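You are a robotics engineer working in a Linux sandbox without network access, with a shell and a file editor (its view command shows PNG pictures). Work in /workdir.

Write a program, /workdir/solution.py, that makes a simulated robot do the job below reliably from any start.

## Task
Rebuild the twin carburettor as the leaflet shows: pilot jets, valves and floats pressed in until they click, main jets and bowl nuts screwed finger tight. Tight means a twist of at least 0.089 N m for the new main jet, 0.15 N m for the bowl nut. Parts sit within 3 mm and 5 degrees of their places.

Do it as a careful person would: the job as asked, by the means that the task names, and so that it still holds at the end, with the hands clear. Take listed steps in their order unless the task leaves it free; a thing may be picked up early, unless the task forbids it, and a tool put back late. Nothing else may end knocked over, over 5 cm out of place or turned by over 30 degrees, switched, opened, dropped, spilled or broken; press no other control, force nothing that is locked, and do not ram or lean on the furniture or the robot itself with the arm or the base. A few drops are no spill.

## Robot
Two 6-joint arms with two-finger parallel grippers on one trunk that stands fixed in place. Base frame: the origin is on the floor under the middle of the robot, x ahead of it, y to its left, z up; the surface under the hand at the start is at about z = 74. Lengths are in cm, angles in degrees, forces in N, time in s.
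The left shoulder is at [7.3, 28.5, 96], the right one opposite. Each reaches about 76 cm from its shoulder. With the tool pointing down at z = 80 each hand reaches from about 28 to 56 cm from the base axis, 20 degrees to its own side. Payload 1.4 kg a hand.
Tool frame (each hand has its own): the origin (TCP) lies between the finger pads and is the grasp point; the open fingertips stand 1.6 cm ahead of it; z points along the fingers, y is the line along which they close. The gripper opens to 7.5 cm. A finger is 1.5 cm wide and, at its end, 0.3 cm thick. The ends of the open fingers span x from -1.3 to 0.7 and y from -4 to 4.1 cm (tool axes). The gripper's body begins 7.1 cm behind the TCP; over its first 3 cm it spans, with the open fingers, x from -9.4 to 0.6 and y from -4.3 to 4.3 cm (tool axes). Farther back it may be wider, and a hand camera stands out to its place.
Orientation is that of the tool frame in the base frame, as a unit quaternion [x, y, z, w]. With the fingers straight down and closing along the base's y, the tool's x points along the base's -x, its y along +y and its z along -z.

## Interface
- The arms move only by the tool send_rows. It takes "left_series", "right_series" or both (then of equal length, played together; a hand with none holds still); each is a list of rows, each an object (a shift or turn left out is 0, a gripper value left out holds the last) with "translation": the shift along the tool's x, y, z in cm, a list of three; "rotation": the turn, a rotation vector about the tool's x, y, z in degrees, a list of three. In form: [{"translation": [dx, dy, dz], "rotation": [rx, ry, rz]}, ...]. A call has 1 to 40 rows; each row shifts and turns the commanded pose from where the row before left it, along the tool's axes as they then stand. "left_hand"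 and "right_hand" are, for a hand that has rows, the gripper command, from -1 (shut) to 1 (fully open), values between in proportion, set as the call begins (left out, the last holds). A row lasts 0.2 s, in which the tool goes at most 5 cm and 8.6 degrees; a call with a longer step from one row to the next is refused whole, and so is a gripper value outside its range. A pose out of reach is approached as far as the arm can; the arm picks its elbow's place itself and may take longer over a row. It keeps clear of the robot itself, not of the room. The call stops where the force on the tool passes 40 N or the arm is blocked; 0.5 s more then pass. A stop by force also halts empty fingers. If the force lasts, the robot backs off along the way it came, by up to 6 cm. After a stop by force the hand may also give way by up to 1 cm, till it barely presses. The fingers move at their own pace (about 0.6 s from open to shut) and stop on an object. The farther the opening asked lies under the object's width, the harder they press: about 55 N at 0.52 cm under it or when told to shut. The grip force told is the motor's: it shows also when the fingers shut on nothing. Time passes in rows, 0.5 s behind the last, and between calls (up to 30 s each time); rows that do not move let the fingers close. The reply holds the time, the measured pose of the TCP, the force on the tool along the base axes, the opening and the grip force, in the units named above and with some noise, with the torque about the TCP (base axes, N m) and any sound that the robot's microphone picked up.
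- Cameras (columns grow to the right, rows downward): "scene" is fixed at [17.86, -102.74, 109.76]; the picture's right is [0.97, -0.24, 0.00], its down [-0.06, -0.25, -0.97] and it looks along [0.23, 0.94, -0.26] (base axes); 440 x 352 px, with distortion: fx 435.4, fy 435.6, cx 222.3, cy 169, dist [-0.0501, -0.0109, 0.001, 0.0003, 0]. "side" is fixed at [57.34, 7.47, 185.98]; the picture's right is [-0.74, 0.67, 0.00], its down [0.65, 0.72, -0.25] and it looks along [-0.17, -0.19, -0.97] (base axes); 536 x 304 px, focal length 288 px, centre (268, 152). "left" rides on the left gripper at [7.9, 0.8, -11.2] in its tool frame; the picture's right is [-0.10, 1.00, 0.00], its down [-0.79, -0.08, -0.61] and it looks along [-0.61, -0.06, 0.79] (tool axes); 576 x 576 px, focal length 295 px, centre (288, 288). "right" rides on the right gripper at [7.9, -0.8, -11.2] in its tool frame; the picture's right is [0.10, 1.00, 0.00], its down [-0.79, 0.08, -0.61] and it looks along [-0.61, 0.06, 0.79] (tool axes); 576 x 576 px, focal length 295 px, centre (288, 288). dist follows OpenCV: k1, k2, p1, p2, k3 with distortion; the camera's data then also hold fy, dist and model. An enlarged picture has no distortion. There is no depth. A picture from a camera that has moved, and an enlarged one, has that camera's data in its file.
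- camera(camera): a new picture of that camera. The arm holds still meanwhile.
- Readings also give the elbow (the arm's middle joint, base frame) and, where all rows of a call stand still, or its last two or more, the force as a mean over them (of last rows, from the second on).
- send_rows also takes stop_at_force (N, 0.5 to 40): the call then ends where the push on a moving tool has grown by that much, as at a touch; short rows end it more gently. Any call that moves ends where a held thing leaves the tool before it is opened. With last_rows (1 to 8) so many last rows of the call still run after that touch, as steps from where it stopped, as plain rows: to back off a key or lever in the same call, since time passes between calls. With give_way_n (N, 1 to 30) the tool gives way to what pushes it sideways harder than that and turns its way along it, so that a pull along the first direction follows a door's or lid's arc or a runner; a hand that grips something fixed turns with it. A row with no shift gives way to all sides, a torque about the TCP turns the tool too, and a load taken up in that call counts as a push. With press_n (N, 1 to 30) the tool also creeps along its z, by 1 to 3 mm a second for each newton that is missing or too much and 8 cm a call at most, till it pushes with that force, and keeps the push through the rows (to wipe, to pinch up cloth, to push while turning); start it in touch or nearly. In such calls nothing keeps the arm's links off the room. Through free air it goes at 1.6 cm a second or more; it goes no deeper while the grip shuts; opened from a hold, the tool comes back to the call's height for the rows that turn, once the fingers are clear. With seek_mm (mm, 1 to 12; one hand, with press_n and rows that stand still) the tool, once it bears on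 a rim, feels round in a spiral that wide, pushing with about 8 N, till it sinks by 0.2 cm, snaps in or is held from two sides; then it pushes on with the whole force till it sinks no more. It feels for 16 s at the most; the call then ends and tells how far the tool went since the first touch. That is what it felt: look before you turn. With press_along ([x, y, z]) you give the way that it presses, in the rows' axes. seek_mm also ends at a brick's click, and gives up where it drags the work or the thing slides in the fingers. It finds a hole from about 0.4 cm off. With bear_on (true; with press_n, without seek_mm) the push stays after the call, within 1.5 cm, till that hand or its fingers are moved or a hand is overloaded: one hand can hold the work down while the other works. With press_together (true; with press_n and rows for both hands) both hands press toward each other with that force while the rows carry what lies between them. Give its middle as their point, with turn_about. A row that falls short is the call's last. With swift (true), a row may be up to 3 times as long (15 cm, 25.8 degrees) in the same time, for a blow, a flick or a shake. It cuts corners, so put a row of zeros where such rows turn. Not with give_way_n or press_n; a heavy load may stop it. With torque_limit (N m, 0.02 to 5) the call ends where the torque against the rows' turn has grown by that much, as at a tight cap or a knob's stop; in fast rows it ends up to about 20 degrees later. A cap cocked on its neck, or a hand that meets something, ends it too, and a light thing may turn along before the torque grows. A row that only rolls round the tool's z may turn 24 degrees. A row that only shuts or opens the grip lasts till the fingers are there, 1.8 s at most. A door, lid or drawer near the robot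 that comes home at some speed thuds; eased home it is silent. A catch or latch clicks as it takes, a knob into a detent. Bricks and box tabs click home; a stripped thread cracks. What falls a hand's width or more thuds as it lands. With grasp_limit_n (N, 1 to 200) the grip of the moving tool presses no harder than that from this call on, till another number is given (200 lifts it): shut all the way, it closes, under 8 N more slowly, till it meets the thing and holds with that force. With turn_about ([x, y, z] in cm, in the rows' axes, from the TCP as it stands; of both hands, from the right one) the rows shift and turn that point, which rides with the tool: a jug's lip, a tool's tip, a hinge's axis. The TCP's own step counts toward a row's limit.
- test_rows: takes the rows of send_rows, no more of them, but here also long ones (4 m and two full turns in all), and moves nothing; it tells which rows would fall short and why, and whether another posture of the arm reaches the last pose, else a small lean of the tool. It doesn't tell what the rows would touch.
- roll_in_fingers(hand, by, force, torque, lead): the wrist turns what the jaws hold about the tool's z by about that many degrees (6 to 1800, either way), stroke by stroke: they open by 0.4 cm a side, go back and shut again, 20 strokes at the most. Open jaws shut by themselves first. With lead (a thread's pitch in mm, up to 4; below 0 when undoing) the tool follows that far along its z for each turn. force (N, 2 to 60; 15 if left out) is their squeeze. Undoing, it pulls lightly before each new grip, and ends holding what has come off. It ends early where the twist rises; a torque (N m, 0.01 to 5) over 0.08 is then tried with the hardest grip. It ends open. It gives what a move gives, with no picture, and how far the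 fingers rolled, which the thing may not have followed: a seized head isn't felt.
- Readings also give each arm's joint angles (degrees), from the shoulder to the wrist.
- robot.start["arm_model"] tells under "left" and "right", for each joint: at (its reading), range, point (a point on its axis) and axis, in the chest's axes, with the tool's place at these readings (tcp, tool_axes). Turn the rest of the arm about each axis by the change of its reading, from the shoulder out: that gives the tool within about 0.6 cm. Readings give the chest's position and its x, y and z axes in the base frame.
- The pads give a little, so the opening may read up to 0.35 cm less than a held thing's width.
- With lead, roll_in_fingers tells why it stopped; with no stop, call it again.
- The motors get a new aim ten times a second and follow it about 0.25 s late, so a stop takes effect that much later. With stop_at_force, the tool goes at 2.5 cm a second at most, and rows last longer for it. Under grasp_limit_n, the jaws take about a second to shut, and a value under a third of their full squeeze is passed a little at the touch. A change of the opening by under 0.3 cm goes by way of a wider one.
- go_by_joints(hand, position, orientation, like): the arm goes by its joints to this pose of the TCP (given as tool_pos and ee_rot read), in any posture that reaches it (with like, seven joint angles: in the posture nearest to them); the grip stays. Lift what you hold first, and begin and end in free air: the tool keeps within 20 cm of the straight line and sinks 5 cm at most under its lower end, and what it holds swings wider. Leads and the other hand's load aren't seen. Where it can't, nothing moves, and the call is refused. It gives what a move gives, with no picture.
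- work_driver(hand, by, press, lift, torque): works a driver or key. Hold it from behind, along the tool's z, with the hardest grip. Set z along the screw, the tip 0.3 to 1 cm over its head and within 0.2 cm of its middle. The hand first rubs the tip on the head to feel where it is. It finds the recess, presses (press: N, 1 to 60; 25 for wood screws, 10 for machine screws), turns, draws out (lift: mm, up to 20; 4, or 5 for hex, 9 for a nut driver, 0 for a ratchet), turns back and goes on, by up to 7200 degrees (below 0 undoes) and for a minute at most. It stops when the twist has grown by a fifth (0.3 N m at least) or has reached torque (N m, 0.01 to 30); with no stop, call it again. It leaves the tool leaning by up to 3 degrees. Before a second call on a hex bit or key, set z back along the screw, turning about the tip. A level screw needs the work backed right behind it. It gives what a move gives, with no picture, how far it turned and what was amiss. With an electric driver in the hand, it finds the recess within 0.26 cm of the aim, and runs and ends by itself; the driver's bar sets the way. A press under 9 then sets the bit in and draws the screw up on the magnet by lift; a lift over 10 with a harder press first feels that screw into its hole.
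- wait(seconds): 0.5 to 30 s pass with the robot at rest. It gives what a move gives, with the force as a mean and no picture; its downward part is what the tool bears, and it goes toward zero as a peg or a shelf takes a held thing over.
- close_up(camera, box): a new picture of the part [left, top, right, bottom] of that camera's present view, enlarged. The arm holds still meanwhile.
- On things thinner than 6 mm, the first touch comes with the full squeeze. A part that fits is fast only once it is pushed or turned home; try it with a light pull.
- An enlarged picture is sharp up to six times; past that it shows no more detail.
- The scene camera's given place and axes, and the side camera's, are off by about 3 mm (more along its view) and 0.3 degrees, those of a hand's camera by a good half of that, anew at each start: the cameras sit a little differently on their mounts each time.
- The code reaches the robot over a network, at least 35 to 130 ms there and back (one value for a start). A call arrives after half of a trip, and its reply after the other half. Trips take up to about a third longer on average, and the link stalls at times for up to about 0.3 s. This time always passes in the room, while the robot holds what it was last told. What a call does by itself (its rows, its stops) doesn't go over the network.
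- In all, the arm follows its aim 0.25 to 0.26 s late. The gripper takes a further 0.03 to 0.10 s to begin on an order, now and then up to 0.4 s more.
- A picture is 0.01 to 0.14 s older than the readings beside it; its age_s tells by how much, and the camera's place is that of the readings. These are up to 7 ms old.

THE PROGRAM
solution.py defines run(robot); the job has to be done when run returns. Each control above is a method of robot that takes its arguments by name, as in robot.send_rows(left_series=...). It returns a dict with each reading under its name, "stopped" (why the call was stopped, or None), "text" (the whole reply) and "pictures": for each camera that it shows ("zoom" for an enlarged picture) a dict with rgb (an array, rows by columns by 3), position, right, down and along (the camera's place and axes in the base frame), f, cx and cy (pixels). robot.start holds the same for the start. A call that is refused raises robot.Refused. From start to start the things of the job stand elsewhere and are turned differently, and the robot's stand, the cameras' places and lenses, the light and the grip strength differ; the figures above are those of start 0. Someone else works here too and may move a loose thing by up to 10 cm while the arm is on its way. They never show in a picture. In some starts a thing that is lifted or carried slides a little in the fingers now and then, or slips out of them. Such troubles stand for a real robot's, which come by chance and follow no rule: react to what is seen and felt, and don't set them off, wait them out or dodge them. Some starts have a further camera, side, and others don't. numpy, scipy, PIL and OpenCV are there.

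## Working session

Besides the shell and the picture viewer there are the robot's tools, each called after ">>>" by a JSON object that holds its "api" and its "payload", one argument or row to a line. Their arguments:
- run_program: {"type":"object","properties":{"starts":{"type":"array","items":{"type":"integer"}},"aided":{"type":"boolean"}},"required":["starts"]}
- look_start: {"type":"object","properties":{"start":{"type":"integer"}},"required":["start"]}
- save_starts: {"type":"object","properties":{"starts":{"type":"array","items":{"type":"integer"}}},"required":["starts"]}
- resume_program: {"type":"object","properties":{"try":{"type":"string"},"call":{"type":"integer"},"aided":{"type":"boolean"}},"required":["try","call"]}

Start 0 reads:
clock: 0.0
left_tool_pos: [27.34, 1.51, 99.4]
left_ee_rot: [0.001, 1.0, 0.0, 0.003]
left_contact_force: [0.1, -0.3, -0.1]
left_ft_torque: [0.01, -0.01, 0.03]
left_opening: 7.51
left_gripper_force: 0.1
left_joint angles: [48.0, 25.4, 0.0, 70.1, 84.2, 90.3, 47.9]
left_elbow: [14.9, 20.09, 119.81]
right_tool_pos: [29.42, -26.22, 99.35]
right_ee_rot: [0.001, 1.0, 0.002, -0.002]
right_contact_force: [0.3, -0.4, 0.0]
right_ft_torque: [-0.05, -0.01, 0.02]
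right_opening: 7.51
right_gripper_force: 0.2
right_joint angles: [7.7, 2.1, 0.0, 99.4, 78.7, 89.8, 7.8]
right_elbow: [8.99, -29.61, 122.4]
chest position: [-0.02, 0.01, 96.0]
chest axes: [[1.0, -0.0002, 0.0], [0.0002, 1.0, 0.0], [0.0, 0.0, 1.0]]
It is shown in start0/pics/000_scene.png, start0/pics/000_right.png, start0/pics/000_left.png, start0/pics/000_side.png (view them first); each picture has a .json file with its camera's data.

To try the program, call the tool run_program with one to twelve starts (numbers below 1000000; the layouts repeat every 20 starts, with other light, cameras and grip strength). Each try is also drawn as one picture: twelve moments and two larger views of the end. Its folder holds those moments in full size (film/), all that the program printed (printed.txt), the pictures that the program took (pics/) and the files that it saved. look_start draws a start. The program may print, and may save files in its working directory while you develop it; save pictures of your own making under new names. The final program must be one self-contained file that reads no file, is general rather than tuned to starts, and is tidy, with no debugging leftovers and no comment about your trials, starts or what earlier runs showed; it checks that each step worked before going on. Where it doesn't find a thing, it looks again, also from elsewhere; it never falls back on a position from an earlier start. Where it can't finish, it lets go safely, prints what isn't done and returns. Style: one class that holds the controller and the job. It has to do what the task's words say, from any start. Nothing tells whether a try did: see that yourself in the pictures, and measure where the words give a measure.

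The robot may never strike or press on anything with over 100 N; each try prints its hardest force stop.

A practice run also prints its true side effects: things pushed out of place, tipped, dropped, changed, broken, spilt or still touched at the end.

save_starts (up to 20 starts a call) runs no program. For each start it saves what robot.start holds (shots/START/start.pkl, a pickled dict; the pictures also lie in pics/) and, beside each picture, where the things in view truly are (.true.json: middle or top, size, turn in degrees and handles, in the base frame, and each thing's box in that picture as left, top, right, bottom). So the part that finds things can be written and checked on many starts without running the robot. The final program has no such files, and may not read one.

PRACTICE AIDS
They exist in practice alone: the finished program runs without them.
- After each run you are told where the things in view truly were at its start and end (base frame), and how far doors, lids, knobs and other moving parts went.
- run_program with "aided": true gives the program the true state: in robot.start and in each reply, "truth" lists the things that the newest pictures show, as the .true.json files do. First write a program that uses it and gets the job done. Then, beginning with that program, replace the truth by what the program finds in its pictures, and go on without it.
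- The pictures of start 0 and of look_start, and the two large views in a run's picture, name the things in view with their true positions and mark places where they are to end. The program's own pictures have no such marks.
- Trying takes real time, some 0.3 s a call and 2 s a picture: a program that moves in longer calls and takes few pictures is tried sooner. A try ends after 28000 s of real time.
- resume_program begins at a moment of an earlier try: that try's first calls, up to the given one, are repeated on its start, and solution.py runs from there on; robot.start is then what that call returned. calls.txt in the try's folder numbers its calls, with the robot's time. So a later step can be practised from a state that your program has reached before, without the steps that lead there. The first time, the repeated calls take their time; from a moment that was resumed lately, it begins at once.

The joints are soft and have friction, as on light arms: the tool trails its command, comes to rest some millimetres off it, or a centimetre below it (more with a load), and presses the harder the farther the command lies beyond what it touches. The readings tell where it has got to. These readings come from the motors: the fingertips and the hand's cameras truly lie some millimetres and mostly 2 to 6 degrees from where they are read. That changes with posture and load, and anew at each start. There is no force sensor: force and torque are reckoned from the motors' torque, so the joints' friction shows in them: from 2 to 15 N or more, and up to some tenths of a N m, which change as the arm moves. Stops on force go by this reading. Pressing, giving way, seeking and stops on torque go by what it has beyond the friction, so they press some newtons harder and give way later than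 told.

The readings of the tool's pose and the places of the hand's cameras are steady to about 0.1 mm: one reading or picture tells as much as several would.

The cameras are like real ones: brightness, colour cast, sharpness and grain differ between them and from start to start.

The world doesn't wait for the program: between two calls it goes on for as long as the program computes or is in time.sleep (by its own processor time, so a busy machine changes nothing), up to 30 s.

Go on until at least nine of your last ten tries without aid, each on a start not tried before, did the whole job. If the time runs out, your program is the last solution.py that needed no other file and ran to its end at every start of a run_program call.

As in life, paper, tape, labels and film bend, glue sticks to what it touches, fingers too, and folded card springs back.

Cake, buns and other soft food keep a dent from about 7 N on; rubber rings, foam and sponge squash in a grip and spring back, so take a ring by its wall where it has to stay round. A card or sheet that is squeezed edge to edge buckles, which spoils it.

```bash
cd /workdir; ls -laR . | head -60; for f in start0/pics/*.json; do echo $f; cat $f; echo; done; nproc; free -g; python3 -V
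```

```text
.:
total 16
drwxr-xr-x  4 agent agent 4096 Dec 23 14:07 .
drwxr-xr-x 22 root  root  4096 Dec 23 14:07 ..
drwxr-xr-x  2 agent agent 4096 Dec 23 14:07 pics
drwxr-xr-x  3 agent agent 4096 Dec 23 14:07 start0

./pics:
total 8
drwxr-xr-x 2 agent agent 4096 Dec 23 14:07 .
drwxr-xr-x 4 agent agent 4096 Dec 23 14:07 ..

./start0:
total 12
drwxr-xr-x 3 agent agent 4096 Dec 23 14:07 .
drwxr-xr-x 4 agent agent 4096 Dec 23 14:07 ..
drwxr-xr-x 2 agent agent 4096 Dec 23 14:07 pics

./start0/pics:
total 1624
drwxr-xr-x 2 agent agent   4096 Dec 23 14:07 .
drwxr-xr-x 3 agent agent   4096 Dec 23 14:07 ..
-rw-r--r-- 1 agent agent    195 Jan  1  1970 000_left.json
-rw-r--r-- 1 agent agent 500816 Jan  1  1970 000_left.png
-rw-r--r-- 1 agent agent    195 Jan  1  1970 000_right.json
-rw-r--r-- 1 agent agent 554376 Jan  1  1970 000_right.png
-rw-r--r-- 1 agent agent    276 Jan  1  1970 000_scene.json
-rw-r--r-- 1 agent agent 264389 Jan  1  1970 000_scene.png
-rw-r--r-- 1 agent agent    194 Jan  1  1970 000_side.json
-rw-r--r-- 1 agent agent 307941 Jan  1  1970 000_side.png
start0/pics/000_left.json
{"position": [19.4, 2.34, 110.65], "right": [0.0994, 0.9951, 0.0012], "down": [0.7835, -0.0791, 0.6163], "along": [0.6133, -0.0603, -0.7876], "f": 294.6, "cx": 288.0, "cy": 288.0, "age_s": 0.043}
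start0/pics/000_right.json
{"position": [21.6, -26.92, 110.61], "right": [-0.0958, 0.9954, 0.004], "down": [0.7903, 0.0736, 0.6083], "along": [0.6052, 0.0615, -0.7937], "f": 294.6, "cx": 288.0, "cy": 288.0, "age_s": 0.035}
start0/pics/000_scene.json
{"position": [17.86, -102.74, 109.76], "right": [0.9715, -0.2369, 0.0], "down": [-0.0613, -0.2515, -0.9659], "along": [0.2288, 0.9384, -0.2589], "f": 435.4, "cx": 222.3, "cy": 169.0, "fy": 435.6, "dist": [-0.0501, -0.0109, 0.001, 0.0003, 0], "model": "radial", "age_s": 0.036}
start0/pics/000_side.json
{"position": [57.34, 7.47, 185.98], "right": [-0.7415, 0.671, 0.0], "down": [0.6492, 0.7174, -0.2529], "along": [-0.1697, -0.1875, -0.9675], "f": 288.1, "cx": 268.0, "cy": 152.0, "age_s": 0.027}
2
               total        used        free      shared  buff/cache   available
Mem:               3           0           3           0           0           3
Swap:              0           0           0
Python 3.13.15
```

View /workdir/start0/pics/000_scene.png

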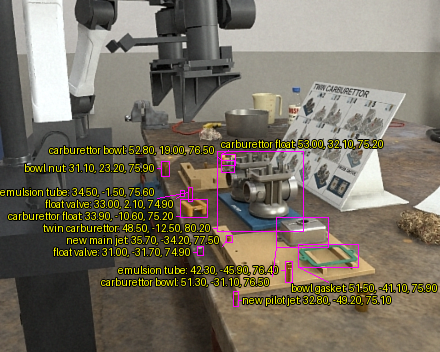

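View /workdir/start0/pics/000_right.png

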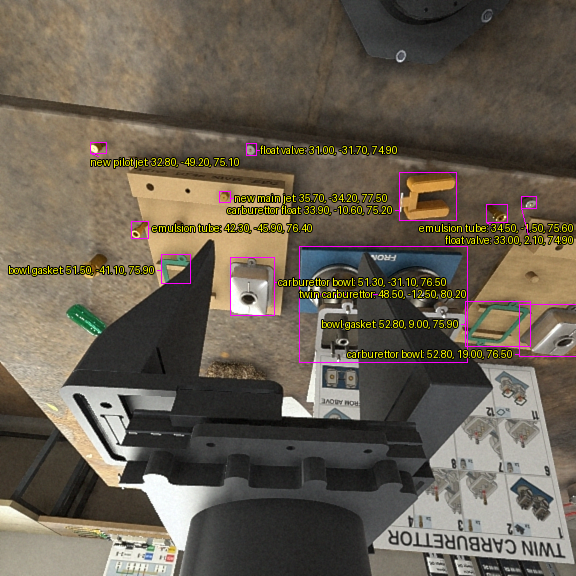

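View /workdir/start0/pics/000_left.png

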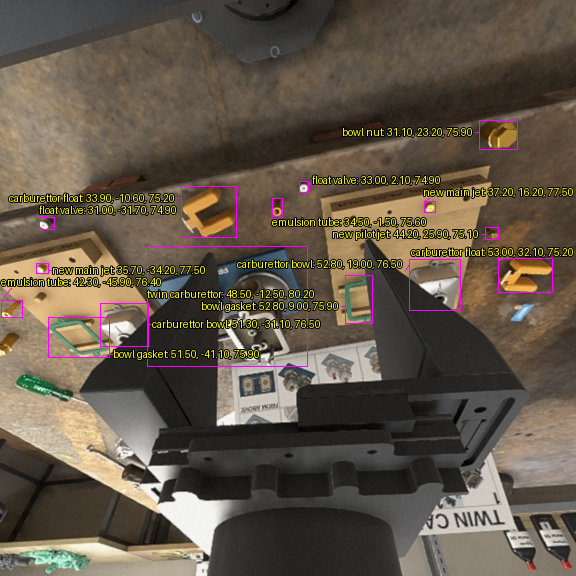

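View /workdir/start0/pics/000_side.png

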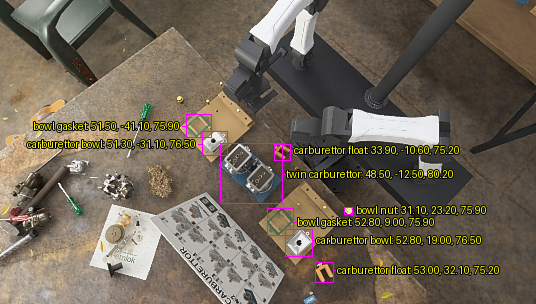

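>>> {"api": "save_starts", "payload": {
  "starts": [0,1,2,3,4,5,6,7,8,9,10,11,12,13,14,15,16,17,18,19]
}}

```text
shots/0: start.pkl, pics/000_scene.true.json, pics/000_right.true.json, pics/000_left.true.json, pics/000_side.true.json
shots/1: start.pkl, pics/000_scene.true.json, pics/000_right.true.json, pics/000_left.true.json, pics/000_side.true.json
shots/2: start.pkl, pics/000_scene.true.json, pics/000_right.true.json, pics/000_left.true.json, pics/000_side.true.json
shots/3: start.pkl, pics/000_scene.true.json, pics/000_right.true.json, pics/000_left.true.json, pics/000_side.true.json
shots/4: start.pkl, pics/000_scene.true.json, pics/000_right.true.json, pics/000_left.true.json, pics/000_side.true.json
shots/5: start.pkl, pics/000_scene.true.json, pics/000_right.true.json, pics/000_left.true.json, pics/000_side.true.json
shots/6: start.pkl, pics/000_scene.true.json, pics/000_right.true.json, pics/000_left.true.json, pics/000_side.true.json
shots/7: start.pkl, pics/000_scene.true.json, pics/000_right.true.json, pics/000_left.true.json, pics/000_side.true.json
shots/8: start.pkl, pics/000_scene.true.json, pics/000_right.true.json, pics/000_left.true.json, pics/000_side.true.json
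shots/9: start.pkl, pics/000_scene.true.json, pics/000_right.true.json, pics/000_left.true.json, pics/000_side.true.json
shots/10: start.pkl, pics/000_scene.true.json, pics/000_right.true.json, pics/000_left.true.json, pics/000_side.true.json
shots/11: start.pkl, pics/000_scene.true.json, pics/000_right.true.json, pics/000_left.true.json, pics/000_side.true.json
shots/12: start.pkl, pics/000_scene.true.json, pics/000_right.true.json, pics/000_left.true.json, pics/000_side.true.json
shots/13: start.pkl, pics/000_scene.true.json, pics/000_right.true.json, pics/000_left.true.json, pics/000_side.true.json
shots/14: start.pkl, pics/000_scene.true.json, pics/000_right.true.json, pics/000_left.true.json, pics/000_side.true.json
shots/15: start.pkl, pics/000_scene.true.json, pics/000_right.true.json, pics/000_left.true.json, pics/000_side.true.json
shots/16: start.pkl, pics/000_scene.true.json, pics/000_right.true.json, pics/000_left.true.json, pics/000_side.true.json
shots/17: start.pkl, pics/000_scene.true.json, pics/000_right.true.json, pics/000_left.true.json, pics/000_side.true.json
shots/18: start.pkl, pics/000_scene.true.json, pics/000_right.true.json, pics/000_left.true.json, pics/000_side.true.json
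shots/19: start.pkl, pics/000_scene.true.json, pics/000_right.true.json, pics/000_left.true.json, pics/000_side.true.json
```

```bash
cd /workdir; ls -la shots/0 shots/0/pics; for f in shots/0/pics/*.true.json; do echo $f; cat $f; echo; done; python3 -c "
import pickle
d=pickle.load(open('shots/0/start.pkl','rb'))
for k,v in d.items():
    if k!='pictures': print(k,':',v)
    else:
        for c,p in v.items(): print(c,{a:(b if a!='rgb' else b.shape) for a,b in p.items()})
"; pip list 2>/dev/null
```

```text
shots/0:
total 2896
drwxr-xr-x  3 agent agent    4096 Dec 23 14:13 .
drwxr-xr-x 22 agent agent    4096 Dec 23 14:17 ..
drwxr-xr-x  2 agent agent    4096 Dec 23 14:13 pics
-rw-r--r--  1 agent agent 2949280 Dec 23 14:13 start.pkl

shots/0/pics:
total 1616
drwxr-xr-x 2 agent agent   4096 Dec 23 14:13 .
drwxr-xr-x 3 agent agent   4096 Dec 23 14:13 ..
-rw-r--r-- 1 agent agent    195 Jan  1  1970 000_left.json
-rw-r--r-- 1 agent agent 497527 Jan  1  1970 000_left.png
-rw-r--r-- 1 agent agent   2628 Jan  1  1970 000_left.true.json
-rw-r--r-- 1 agent agent    195 Jan  1  1970 000_right.json
-rw-r--r-- 1 agent agent 561531 Jan  1  1970 000_right.png
-rw-r--r-- 1 agent agent   2548 Jan  1  1970 000_right.true.json
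-rw-r--r-- 1 agent agent    276 Jan  1  1970 000_scene.json
-rw-r--r-- 1 agent agent 255424 Jan  1  1970 000_scene.png
-rw-r--r-- 1 agent agent   2578 Jan  1  1970 000_scene.true.json
-rw-r--r-- 1 agent agent    194 Jan  1  1970 000_side.json
-rw-r--r-- 1 agent agent 290686 Jan  1  1970 000_side.png
-rw-r--r-- 1 agent agent   2433 Jan  1  1970 000_side.true.json
shots/0/pics/000_left.true.json
{"time_s": 0.0, "things": [{"name": "twin carburettor", "centre": [48.5, -12.5, 80.2], "size": [22.4, 12.4, 12.4], "yaw": -84.0, "tilt": 0, "foot_top_z": [74.0, 86.4], "box": [147, 246, 307, 366]}, {"name": "emulsion tube", "centre": [34.5, -1.5, 75.6], "size": [1.1, 1.1, 3.2], "yaw": 40.0, "tilt": 0, "foot_top_z": [74.0, 77.2], "box": [272, 198, 282, 216]}, {"name": "bowl gasket", "centre": [52.8, 9.0, 75.9], "size": [6.6, 10.4, 0.2], "yaw": -90.0, "tilt": 0, "foot_top_z": [75.8, 76.0], "box": [345, 275, 372, 323]}, {"name": "carburettor bowl", "centre": [52.8, 19.0, 76.5], "size": [6.6, 10.4, 3.5], "yaw": -90.0, "tilt": 0, "foot_top_z": [74.8, 78.3], "box": [409, 259, 460, 310]}, {"name": "emulsion tube", "centre": [42.3, -45.9, 76.4], "size": [1.1, 1.1, 3.2], "yaw": -88.0, "tilt": 0, "foot_top_z": [74.8, 78.0], "box": [1, 300, 22, 317]}, {"name": "bowl gasket", "centre": [51.5, -41.1, 75.9], "size": [6.6, 10.4, 0.2], "yaw": -89.0, "tilt": 0, "foot_top_z": [75.8, 76.0], "box": [48, 317, 109, 357]}, {"name": "carburettor bowl", "centre": [51.3, -31.1, 76.5], "size": [6.6, 10.4, 3.5], "yaw": -89.0, "tilt": 0, "foot_top_z": [74.8, 78.3], "box": [100, 303, 148, 346]}, {"name": "new main jet", "centre": [37.2, 16.2, 77.5], "size": [1.0, 0.9, 1.5], "yaw": -90.0, "tilt": 0, "foot_top_z": [76.8, 78.3], "box": [424, 201, 435, 212]}, {"name": "new pilot jet", "centre": [44.2, 25.9, 75.1],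 "size": [0.8, 0.8, 2.2], "yaw": 86.0, "tilt": 0, "foot_top_z": [74.0, 76.2], "box": [485, 227, 498, 239]}, {"name": "float valve", "centre": [33.0, 2.1, 74.9], "size": [1.0, 1.0, 1.7], "yaw": -16.0, "tilt": 0, "foot_top_z": [74.0, 75.7], "box": [299, 181, 308, 192]}, {"name": "carburettor float", "centre": [53.0, 32.1, 75.2], "size": [4.7, 5.9, 2.4], "yaw": 165.0, "tilt": 0, "foot_top_z": [74.0, 76.3], "box": [498, 258, 552, 292]}, {"name": "bowl nut", "centre": [31.1, 23.2, 75.9], "size": [2.5, 2.5, 3.9], "yaw": -47.0, "tilt": 0, "foot_top_z": [74.0, 77.9], "box": [479, 120, 517, 149]}, {"name": "new main jet", "centre": [35.7, -34.2, 77.5], "size": [1.0, 0.9, 1.5], "yaw": -89.0, "tilt": 0, "foot_top_z": [76.8, 78.3], "box": [36, 263, 48, 273]}, {"name": "new pilot jet", "centre": [32.8, -49.2, 75.1], "size": [0.8, 0.8, 2.2], "yaw": 151.0, "tilt": 0, "foot_top_z": [74.0, 76.2]}, {"name": "float valve", "centre": [31.0, -31.7, 74.9], "size": [1.0, 1.0, 1.7], "yaw": -65.0, "tilt": 0, "foot_top_z": [74.0, 75.7], "box": [39, 217, 54, 229]}, {"name": "carburettor float", "centre": [33.9, -10.6, 75.2], "size": [4.7, 5.9, 2.4], "yaw": -166.0, "tilt": 0, "foot_top_z": [74.0, 76.3], "box": [181, 186, 236, 237]}]}
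shots/0/pics/000_right.true.json
{"time_s": 0.0, "things": [{"name": "twin carburettor", "centre": [48.5, -12.5, 80.2], "size": [22.4, 12.4, 12.4], "yaw": -84.0, "tilt": 0, "foot_top_z": [74.0, 86.4], "box": [299, 246, 467, 362]}, {"name": "emulsion tube", "centre": [34.5, -1.5, 75.6], "size": [1.1, 1.1, 3.2], "yaw": 40.0, "tilt": 0, "foot_top_z": [74.0, 77.2], "box": [486, 204, 507, 222]}, {"name": "bowl gasket", "centre": [52.8, 9.0, 75.9], "size": [6.6, 10.4, 0.2], "yaw": -90.0, "tilt": 0, "foot_top_z": [75.8, 76.0], "box": [465, 301, 530, 346]}, {"name": "carburettor bowl", "centre": [52.8, 19.0, 76.5], "size": [6.6, 10.4, 3.5], "yaw": -90.0, "tilt": 0, "foot_top_z": [74.8, 78.3], "box": [519, 304, 576, 356]}, {"name": "emulsion tube", "centre": [42.3, -45.9, 76.4], "size": [1.1, 1.1, 3.2], "yaw": -88.0, "tilt": 0, "foot_top_z": [74.8, 78.0], "box": [131, 221, 148, 238]}, {"name": "bowl gasket", "centre": [51.5, -41.1, 75.9], "size": [6.6, 10.4, 0.2], "yaw": -89.0, "tilt": 0, "foot_top_z": [75.8, 76.0], "box": [161, 254, 190, 283]}, {"name": "carburettor bowl", "centre": [51.3, -31.1, 76.5], "size": [6.6, 10.4, 3.5], "yaw": -89.0, "tilt": 0, "foot_top_z": [74.8, 78.3], "box": [230, 257, 274, 315]}, {"name": "new main jet", "centre": [37.2, 16.2, 77.5], "size": [1.0, 0.9, 1.5], "yaw": -90.0, "tilt": 0, "foot_top_z": [76.8, 78.3]}, {"name": "new pilot jet", "centre": [44.2, 25.9, 75.1], "size": [0.8, 0.8, 2.2], "yaw": 86.0, "tilt": 0, "foot_top_z": [74.0, 76.2]}, {"name": "float valve", "centre": [33.0, 2.1, 74.9], "size": [1.0, 1.0, 1.7], "yaw": -16.0, "tilt": 0, "foot_top_z": [74.0, 75.7], "box": [521, 196, 536, 208]}, {"name": "carburettor float", "centre": [53.0, 32.1, 75.2], "size": [4.7, 5.9, 2.4], "yaw": 165.0, "tilt": 0, "foot_top_z": [74.0, 76.3]}, {"name": "bowl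 nut", "centre": [31.1, 23.2, 75.9], "size": [2.5, 2.5, 3.9], "yaw": -47.0, "tilt": 0, "foot_top_z": [74.0, 77.9]}, {"name": "new main jet", "centre": [35.7, -34.2, 77.5], "size": [1.0, 0.9, 1.5], "yaw": -89.0, "tilt": 0, "foot_top_z": [76.8, 78.3], "box": [219, 191, 230, 202]}, {"name": "new pilot jet", "centre": [32.8, -49.2, 75.1], "size": [0.8, 0.8, 2.2], "yaw": 151.0, "tilt": 0, "foot_top_z": [74.0, 76.2], "box": [90, 142, 106, 153]}, {"name": "float valve", "centre": [31.0, -31.7, 74.9], "size": [1.0, 1.0, 1.7], "yaw": -65.0, "tilt": 0, "foot_top_z": [74.0, 75.7], "box": [246, 143, 256, 155]}, {"name": "carburettor float", "centre": [33.9, -10.6, 75.2], "size": [4.7, 5.9, 2.4], "yaw": -166.0, "tilt": 0, "foot_top_z": [74.0, 76.3], "box": [399, 172, 456, 220]}]}
shots/0/pics/000_scene.true.json
{"time_s": 0.0, "things": [{"name": "twin carburettor", "centre": [48.5, -12.5, 80.2], "size": [22.4, 12.4, 12.4], "yaw": -84.0, "tilt": 0, "foot_top_z": [74.0, 86.4], "box": [217, 151, 303, 231]}, {"name": "emulsion tube", "centre": [34.5, -1.5, 75.6], "size": [1.1, 1.1, 3.2], "yaw": 40.0, "tilt": 0, "foot_top_z": [74.0, 77.2], "box": [188, 187, 192, 201]}, {"name": "bowl gasket", "centre": [52.8, 9.0, 75.9], "size": [6.6, 10.4, 0.2], "yaw": -90.0, "tilt": 0, "foot_top_z": [75.8, 76.0]}, {"name": "carburettor bowl", "centre": [52.8, 19.0, 76.5], "size": [6.6, 10.4, 3.5], "yaw": -90.0, "tilt": 0, "foot_top_z": [74.8, 78.3], "box": [221, 160, 234, 172]}, {"name": "emulsion tube", "centre": [42.3, -45.9, 76.4], "size": [1.1, 1.1, 3.2], "yaw": -88.0, "tilt": 0, "foot_top_z": [74.8, 78.0], "box": [285, 261, 292, 282]}, {"name": "bowl gasket", "centre": [51.5, -41.1, 75.9], "size": [6.6, 10.4, 0.2], "yaw": -89.0, "tilt": 0, "foot_top_z": [75.8, 76.0], "box": [298, 244, 358, 267]},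 {"name": "carburettor bowl", "centre": [51.3, -31.1, 76.5], "size": [6.6, 10.4, 3.5], "yaw": -89.0, "tilt": 0, "foot_top_z": [74.8, 78.3], "box": [276, 217, 328, 247]}, {"name": "new main jet", "centre": [37.2, 16.2, 77.5], "size": [1.0, 0.9, 1.5], "yaw": -90.0, "tilt": 0, "foot_top_z": [76.8, 78.3]}, {"name": "new pilot jet", "centre": [44.2, 25.9, 75.1], "size": [0.8, 0.8, 2.2], "yaw": 86.0, "tilt": 0, "foot_top_z": [74.0, 76.2]}, {"name": "float valve", "centre": [33.0, 2.1, 74.9], "size": [1.0, 1.0, 1.7], "yaw": -16.0, "tilt": 0, "foot_top_z": [74.0, 75.7], "box": [180, 190, 184, 196]}, {"name": "carburettor float", "centre": [53.0, 32.1, 75.2], "size": [4.7, 5.9, 2.4], "yaw": 165.0, "tilt": 0, "foot_top_z": [74.0, 76.3], "box": [221, 154, 235, 165]}, {"name": "bowl nut", "centre": [31.1, 23.2, 75.9], "size": [2.5, 2.5, 3.9], "yaw": -47.0, "tilt": 0, "foot_top_z": [74.0, 77.9], "box": [161, 161, 169, 176]}, {"name": "new main jet", "centre": [35.7, -34.2, 77.5], "size": [1.0, 0.9, 1.5], "yaw": -89.0, "tilt": 0, "foot_top_z": [76.8, 78.3], "box": [226, 235, 232, 242]}, {"name": "new pilot jet", "centre": [32.8, -49.2, 75.1], "size": [0.8, 0.8, 2.2], "yaw": 151.0, "tilt": 0, "foot_top_z": [74.0, 76.2], "box": [233, 291, 238, 306]}, {"name": "float valve", "centre": [31.0, -31.7, 74.9], "size": [1.0, 1.0, 1.7], "yaw": -65.0, "tilt": 0, "foot_top_z": [74.0, 75.7], "box": [197, 246, 203, 255]}, {"name": "carburettor float", "centre": [33.9, -10.6, 75.2], "size": [4.7, 5.9, 2.4], "yaw": -166.0, "tilt": 0, "foot_top_z": [74.0, 76.3], "box": [180, 199, 207, 217]}]}
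shots/0/pics/000_side.true.json
{"time_s": 0.0, "things": [{"name": "twin carburettor", "centre": [48.5, -12.5, 80.2], "size": [22.4, 12.4, 12.4], "yaw": -84.0, "tilt": 0, "foot_top_z": [74.0, 86.4], "box": [220, 143, 282, 203]}, {"name": "emulsion tube", "centre": [34.5, -1.5, 75.6], "size": [1.1, 1.1, 3.2], "yaw": 40.0, "tilt": 0, "foot_top_z": [74.0, 77.2]}, {"name": "bowl gasket", "centre": [52.8, 9.0, 75.9], "size": [6.6, 10.4, 0.2], "yaw": -90.0, "tilt": 0, "foot_top_z": [75.8, 76.0], "box": [267, 208, 293, 235]}, {"name": "carburettor bowl", "centre": [52.8, 19.0, 76.5], "size": [6.6, 10.4, 3.5], "yaw": -90.0, "tilt": 0, "foot_top_z": [74.8, 78.3], "box": [285, 229, 312, 256]}, {"name": "emulsion tube", "centre": [42.3, -45.9, 76.4], "size": [1.1, 1.1, 3.2], "yaw": -88.0, "tilt": 0, "foot_top_z": [74.8, 78.0]}, {"name": "bowl gasket", "centre": [51.5, -41.1, 75.9], "size": [6.6, 10.4, 0.2], "yaw": -89.0, "tilt": 0, "foot_top_z": [75.8, 76.0], "box": [186, 114, 211, 137]}, {"name": "carburettor bowl", "centre": [51.3, -31.1, 76.5], "size": [6.6, 10.4, 3.5], "yaw": -89.0, "tilt": 0, "foot_top_z": [74.8, 78.3], "box": [202, 131, 227, 155]}, {"name": "new main jet", "centre": [37.2, 16.2, 77.5], "size": [1.0, 0.9, 1.5], "yaw": -90.0, "tilt": 0, "foot_top_z": [76.8, 78.3]}, {"name": "new pilot jet", "centre": [44.2, 25.9, 75.1], "size": [0.8, 0.8, 2.2], "yaw": 86.0, "tilt": 0, "foot_top_z": [74.0, 76.2]}, {"name": "float valve", "centre": [33.0, 2.1, 74.9], "size": [1.0, 1.0, 1.7], "yaw": -16.0, "tilt": 0, "foot_top_z": [74.0, 75.7]}, {"name": "carburettor float", "centre": [53.0, 32.1, 75.2], "size": [4.7, 5.9, 2.4], "yaw": 165.0, "tilt": 0, "foot_top_z": [74.0, 76.3], "box": [315, 262, 333, 282]}, {"name": "bowl nut", "centre": [31.1, 23.2, 75.9], "size": [2.5, 2.5,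 3.9], "yaw": -47.0, "tilt": 0, "foot_top_z": [74.0, 77.9], "box": [344, 207, 352, 214]}, {"name": "new main jet", "centre": [35.7, -34.2, 77.5], "size": [1.0, 0.9, 1.5], "yaw": -89.0, "tilt": 0, "foot_top_z": [76.8, 78.3]}, {"name": "new pilot jet", "centre": [32.8, -49.2, 75.1], "size": [0.8, 0.8, 2.2], "yaw": 151.0, "tilt": 0, "foot_top_z": [74.0, 76.2]}, {"name": "float valve", "centre": [31.0, -31.7, 74.9], "size": [1.0, 1.0, 1.7], "yaw": -65.0, "tilt": 0, "foot_top_z": [74.0, 75.7]}, {"name": "carburettor float", "centre": [33.9, -10.6, 75.2], "size": [4.7, 5.9, 2.4], "yaw": -166.0, "tilt": 0, "foot_top_z": [74.0, 76.3], "box": [274, 144, 290, 160]}]}
stopped : None
text : clock: 0.0
left_tool_pos: [27.34, 1.51, 99.4]
left_ee_rot: [0.001, 1.0, 0.0, 0.003]
left_contact_force: [0.1, -0.3, -0.1]
left_ft_torque: [0.01, -0.01, 0.03]
left_opening: 7.51
left_gripper_force: 0.1
left_joint angles: [48.0, 25.4, 0.0, 70.1, 84.2, 90.3, 47.9]
left_elbow: [14.9, 20.09, 119.81]
right_tool_pos: [29.42, -26.22, 99.35]
right_ee_rot: [0.001, 1.0, 0.002, -0.002]
right_contact_force: [0.3, -0.4, 0.0]
right_ft_torque: [-0.05, -0.01, 0.02]
right_opening: 7.51
right_gripper_force: 0.2
right_joint angles: [7.7, 2.1, 0.0, 99.4, 78.7, 89.8, 7.8]
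right_elbow: [8.99, -29.61, 122.4]
chest position: [-0.02, 0.01, 96.0]
chest axes: [[1.0, -0.0002, 0.0], [0.0002, 1.0, 0.0], [0.0, 0.0, 1.0]]
clock : 0.0
left_tool_pos : [27.34, 1.51, 99.4]
left_ee_rot : [0.001, 1.0, 0.0, 0.003]
left_contact_force : [0.1, -0.3, -0.1]
left_ft_torque : [0.01, -0.01, 0.03]
left_opening : 7.51
left_gripper_force : 0.1
left_joint angles : [48.0, 25.4, 0.0, 70.1, 84.2, 90.3, 47.9]
left_elbow : [14.9, 20.09, 119.81]
right_tool_pos : [29.42, -26.22, 99.35]
right_ee_rot : [0.001, 1.0, 0.002, -0.002]
right_contact_force : [0.3, -0.4, 0.0]
right_ft_torque : [-0.05, -0.01, 0.02]
right_opening : 7.51
right_gripper_force : 0.2
right_joint angles : [7.7, 2.1, 0.0, 99.4, 78.7, 89.8, 7.8]
right_elbow : [8.99, -29.61, 122.4]
chest position : [-0.02, 0.01, 96.0]
chest axes : [[1.0, -0.0002, 0.0], [0.0002, 1.0, 0.0], [0.0, 0.0, 1.0]]
scene {'position': array([  17.86, -102.74,  109.76]), 'right': array([ 0.9715, -0.2369,  0.    ]), 'down': array([-0.0613, -0.2515, -0.9659]), 'along': array([ 0.2288,  0.9384, -0.2589]), 'f': 435.4, 'cx': 222.3, 'cy': 169.0, 'fy': 435.6, 'dist': array([-0.0501, -0.0109,  0.001 ,  0.0003,  0.    ]), 'model': 'radial', 'age_s': 0.036, 'rgb': (352, 440, 3)}
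right {'position': array([ 21.6 , -26.92, 110.61]), 'right': array([-0.0958,  0.9954,  0.004 ]), 'down': array([0.7903, 0.0736, 0.6083]), 'along': array([ 0.6052,  0.0615, -0.7937]), 'f': 294.6, 'cx': 288.0, 'cy': 288.0, 'age_s': 0.035, 'rgb': (576, 576, 3)}
left {'position': array([ 19.4 ,   2.34, 110.65]), 'right': array([0.0994, 0.9951, 0.0012]), 'down': array([ 0.7835, -0.0791,  0.6163]), 'along': array([ 0.6133, -0.0603, -0.7876]), 'f': 294.6, 'cx': 288.0, 'cy': 288.0, 'age_s': 0.043, 'rgb': (576, 576, 3)}
side {'position': array([ 57.34,   7.47, 185.98]), 'right': array([-0.7415,  0.671 ,  0.    ]), 'down': array([ 0.6492,  0.7174, -0.2529]), 'along': array([-0.1697, -0.1875, -0.9675]), 'f': 288.1, 'cx': 268.0, 'cy': 152.0, 'age_s': 0.027, 'rgb': (304, 536, 3)}
arm_model : {'left': {'at': [48.02, 25.4, 0.0, 70.12, 84.24, 90.26, 47.93], 'range': [[-148.0, 173.0], [-88.0, 118.0], [0.0, 0.0], [2.0, 175.0], [-88.0, 88.0], [2.0, 178.0], [-118.0, 118.0]], 'point': [[6.0, 30.0, -4.09], [7.34, 28.51, 0.0], [7.34, 28.51, 0.0], [14.91, 20.09, 23.85], [31.61, 1.53, 27.46], [34.27, -1.42, 20.08], [31.65, 1.51, 16.53]], 'axis': [[0.0, 0.0, -1.0], [0.7434, 0.6689, 0.0], [0.0, 0.0, 0.0], [0.7434, 0.6689, 0.0], [0.7434, 0.6689, 0.0], [0.6689, -0.7434, 0.0042], [-0.0062, 0.0001, 1.0]], 'slides': [False, False, False, False, False, False, False], 'tcp': [27.33, 1.52, 3.41], 'tool_axes': [[-1.0, 0.0015, -0.0062], [0.0015, 1.0, -0.0001], [0.0062, -0.0001, -1.0]]}, 'right': {'at': [7.68, 2.14, 0.0, 99.4, 78.69, 89.79, 7.75], 'range': [[-148.0, 173.0], [-88.0, 118.0], [0.0, 0.0], [2.0, 175.0], [-88.0, 88.0], [2.0, 178.0], [-118.0, 118.0]], 'point': [[6.0, -30.0, -4.09], [7.98, -29.73, 0.0], [7.98, -29.73, 0.0], [8.96, -29.6, 26.38], [33.94, -26.23, 27.36], [37.82, -25.71, 19.94], [33.89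, -26.23, 16.43]], 'axis': [[0.0, 0.0, 1.0], [-0.1336, 0.991, 0.0], [0.0, 0.0, 0.0], [-0.1336, 0.991, 0.0], [-0.1336, 0.991, 0.0], [-0.991, -0.1336, 0.0039], [-0.0044, 0.0031, -1.0]], 'slides': [False, False, False, False, False, False, False], 'tcp': [29.44, -26.18, 3.35], 'tool_axes': [[-1.0, 0.0013, 0.0044], [0.0013, 1.0, 0.0031], [-0.0044, 0.0031, -1.0]]}}
```

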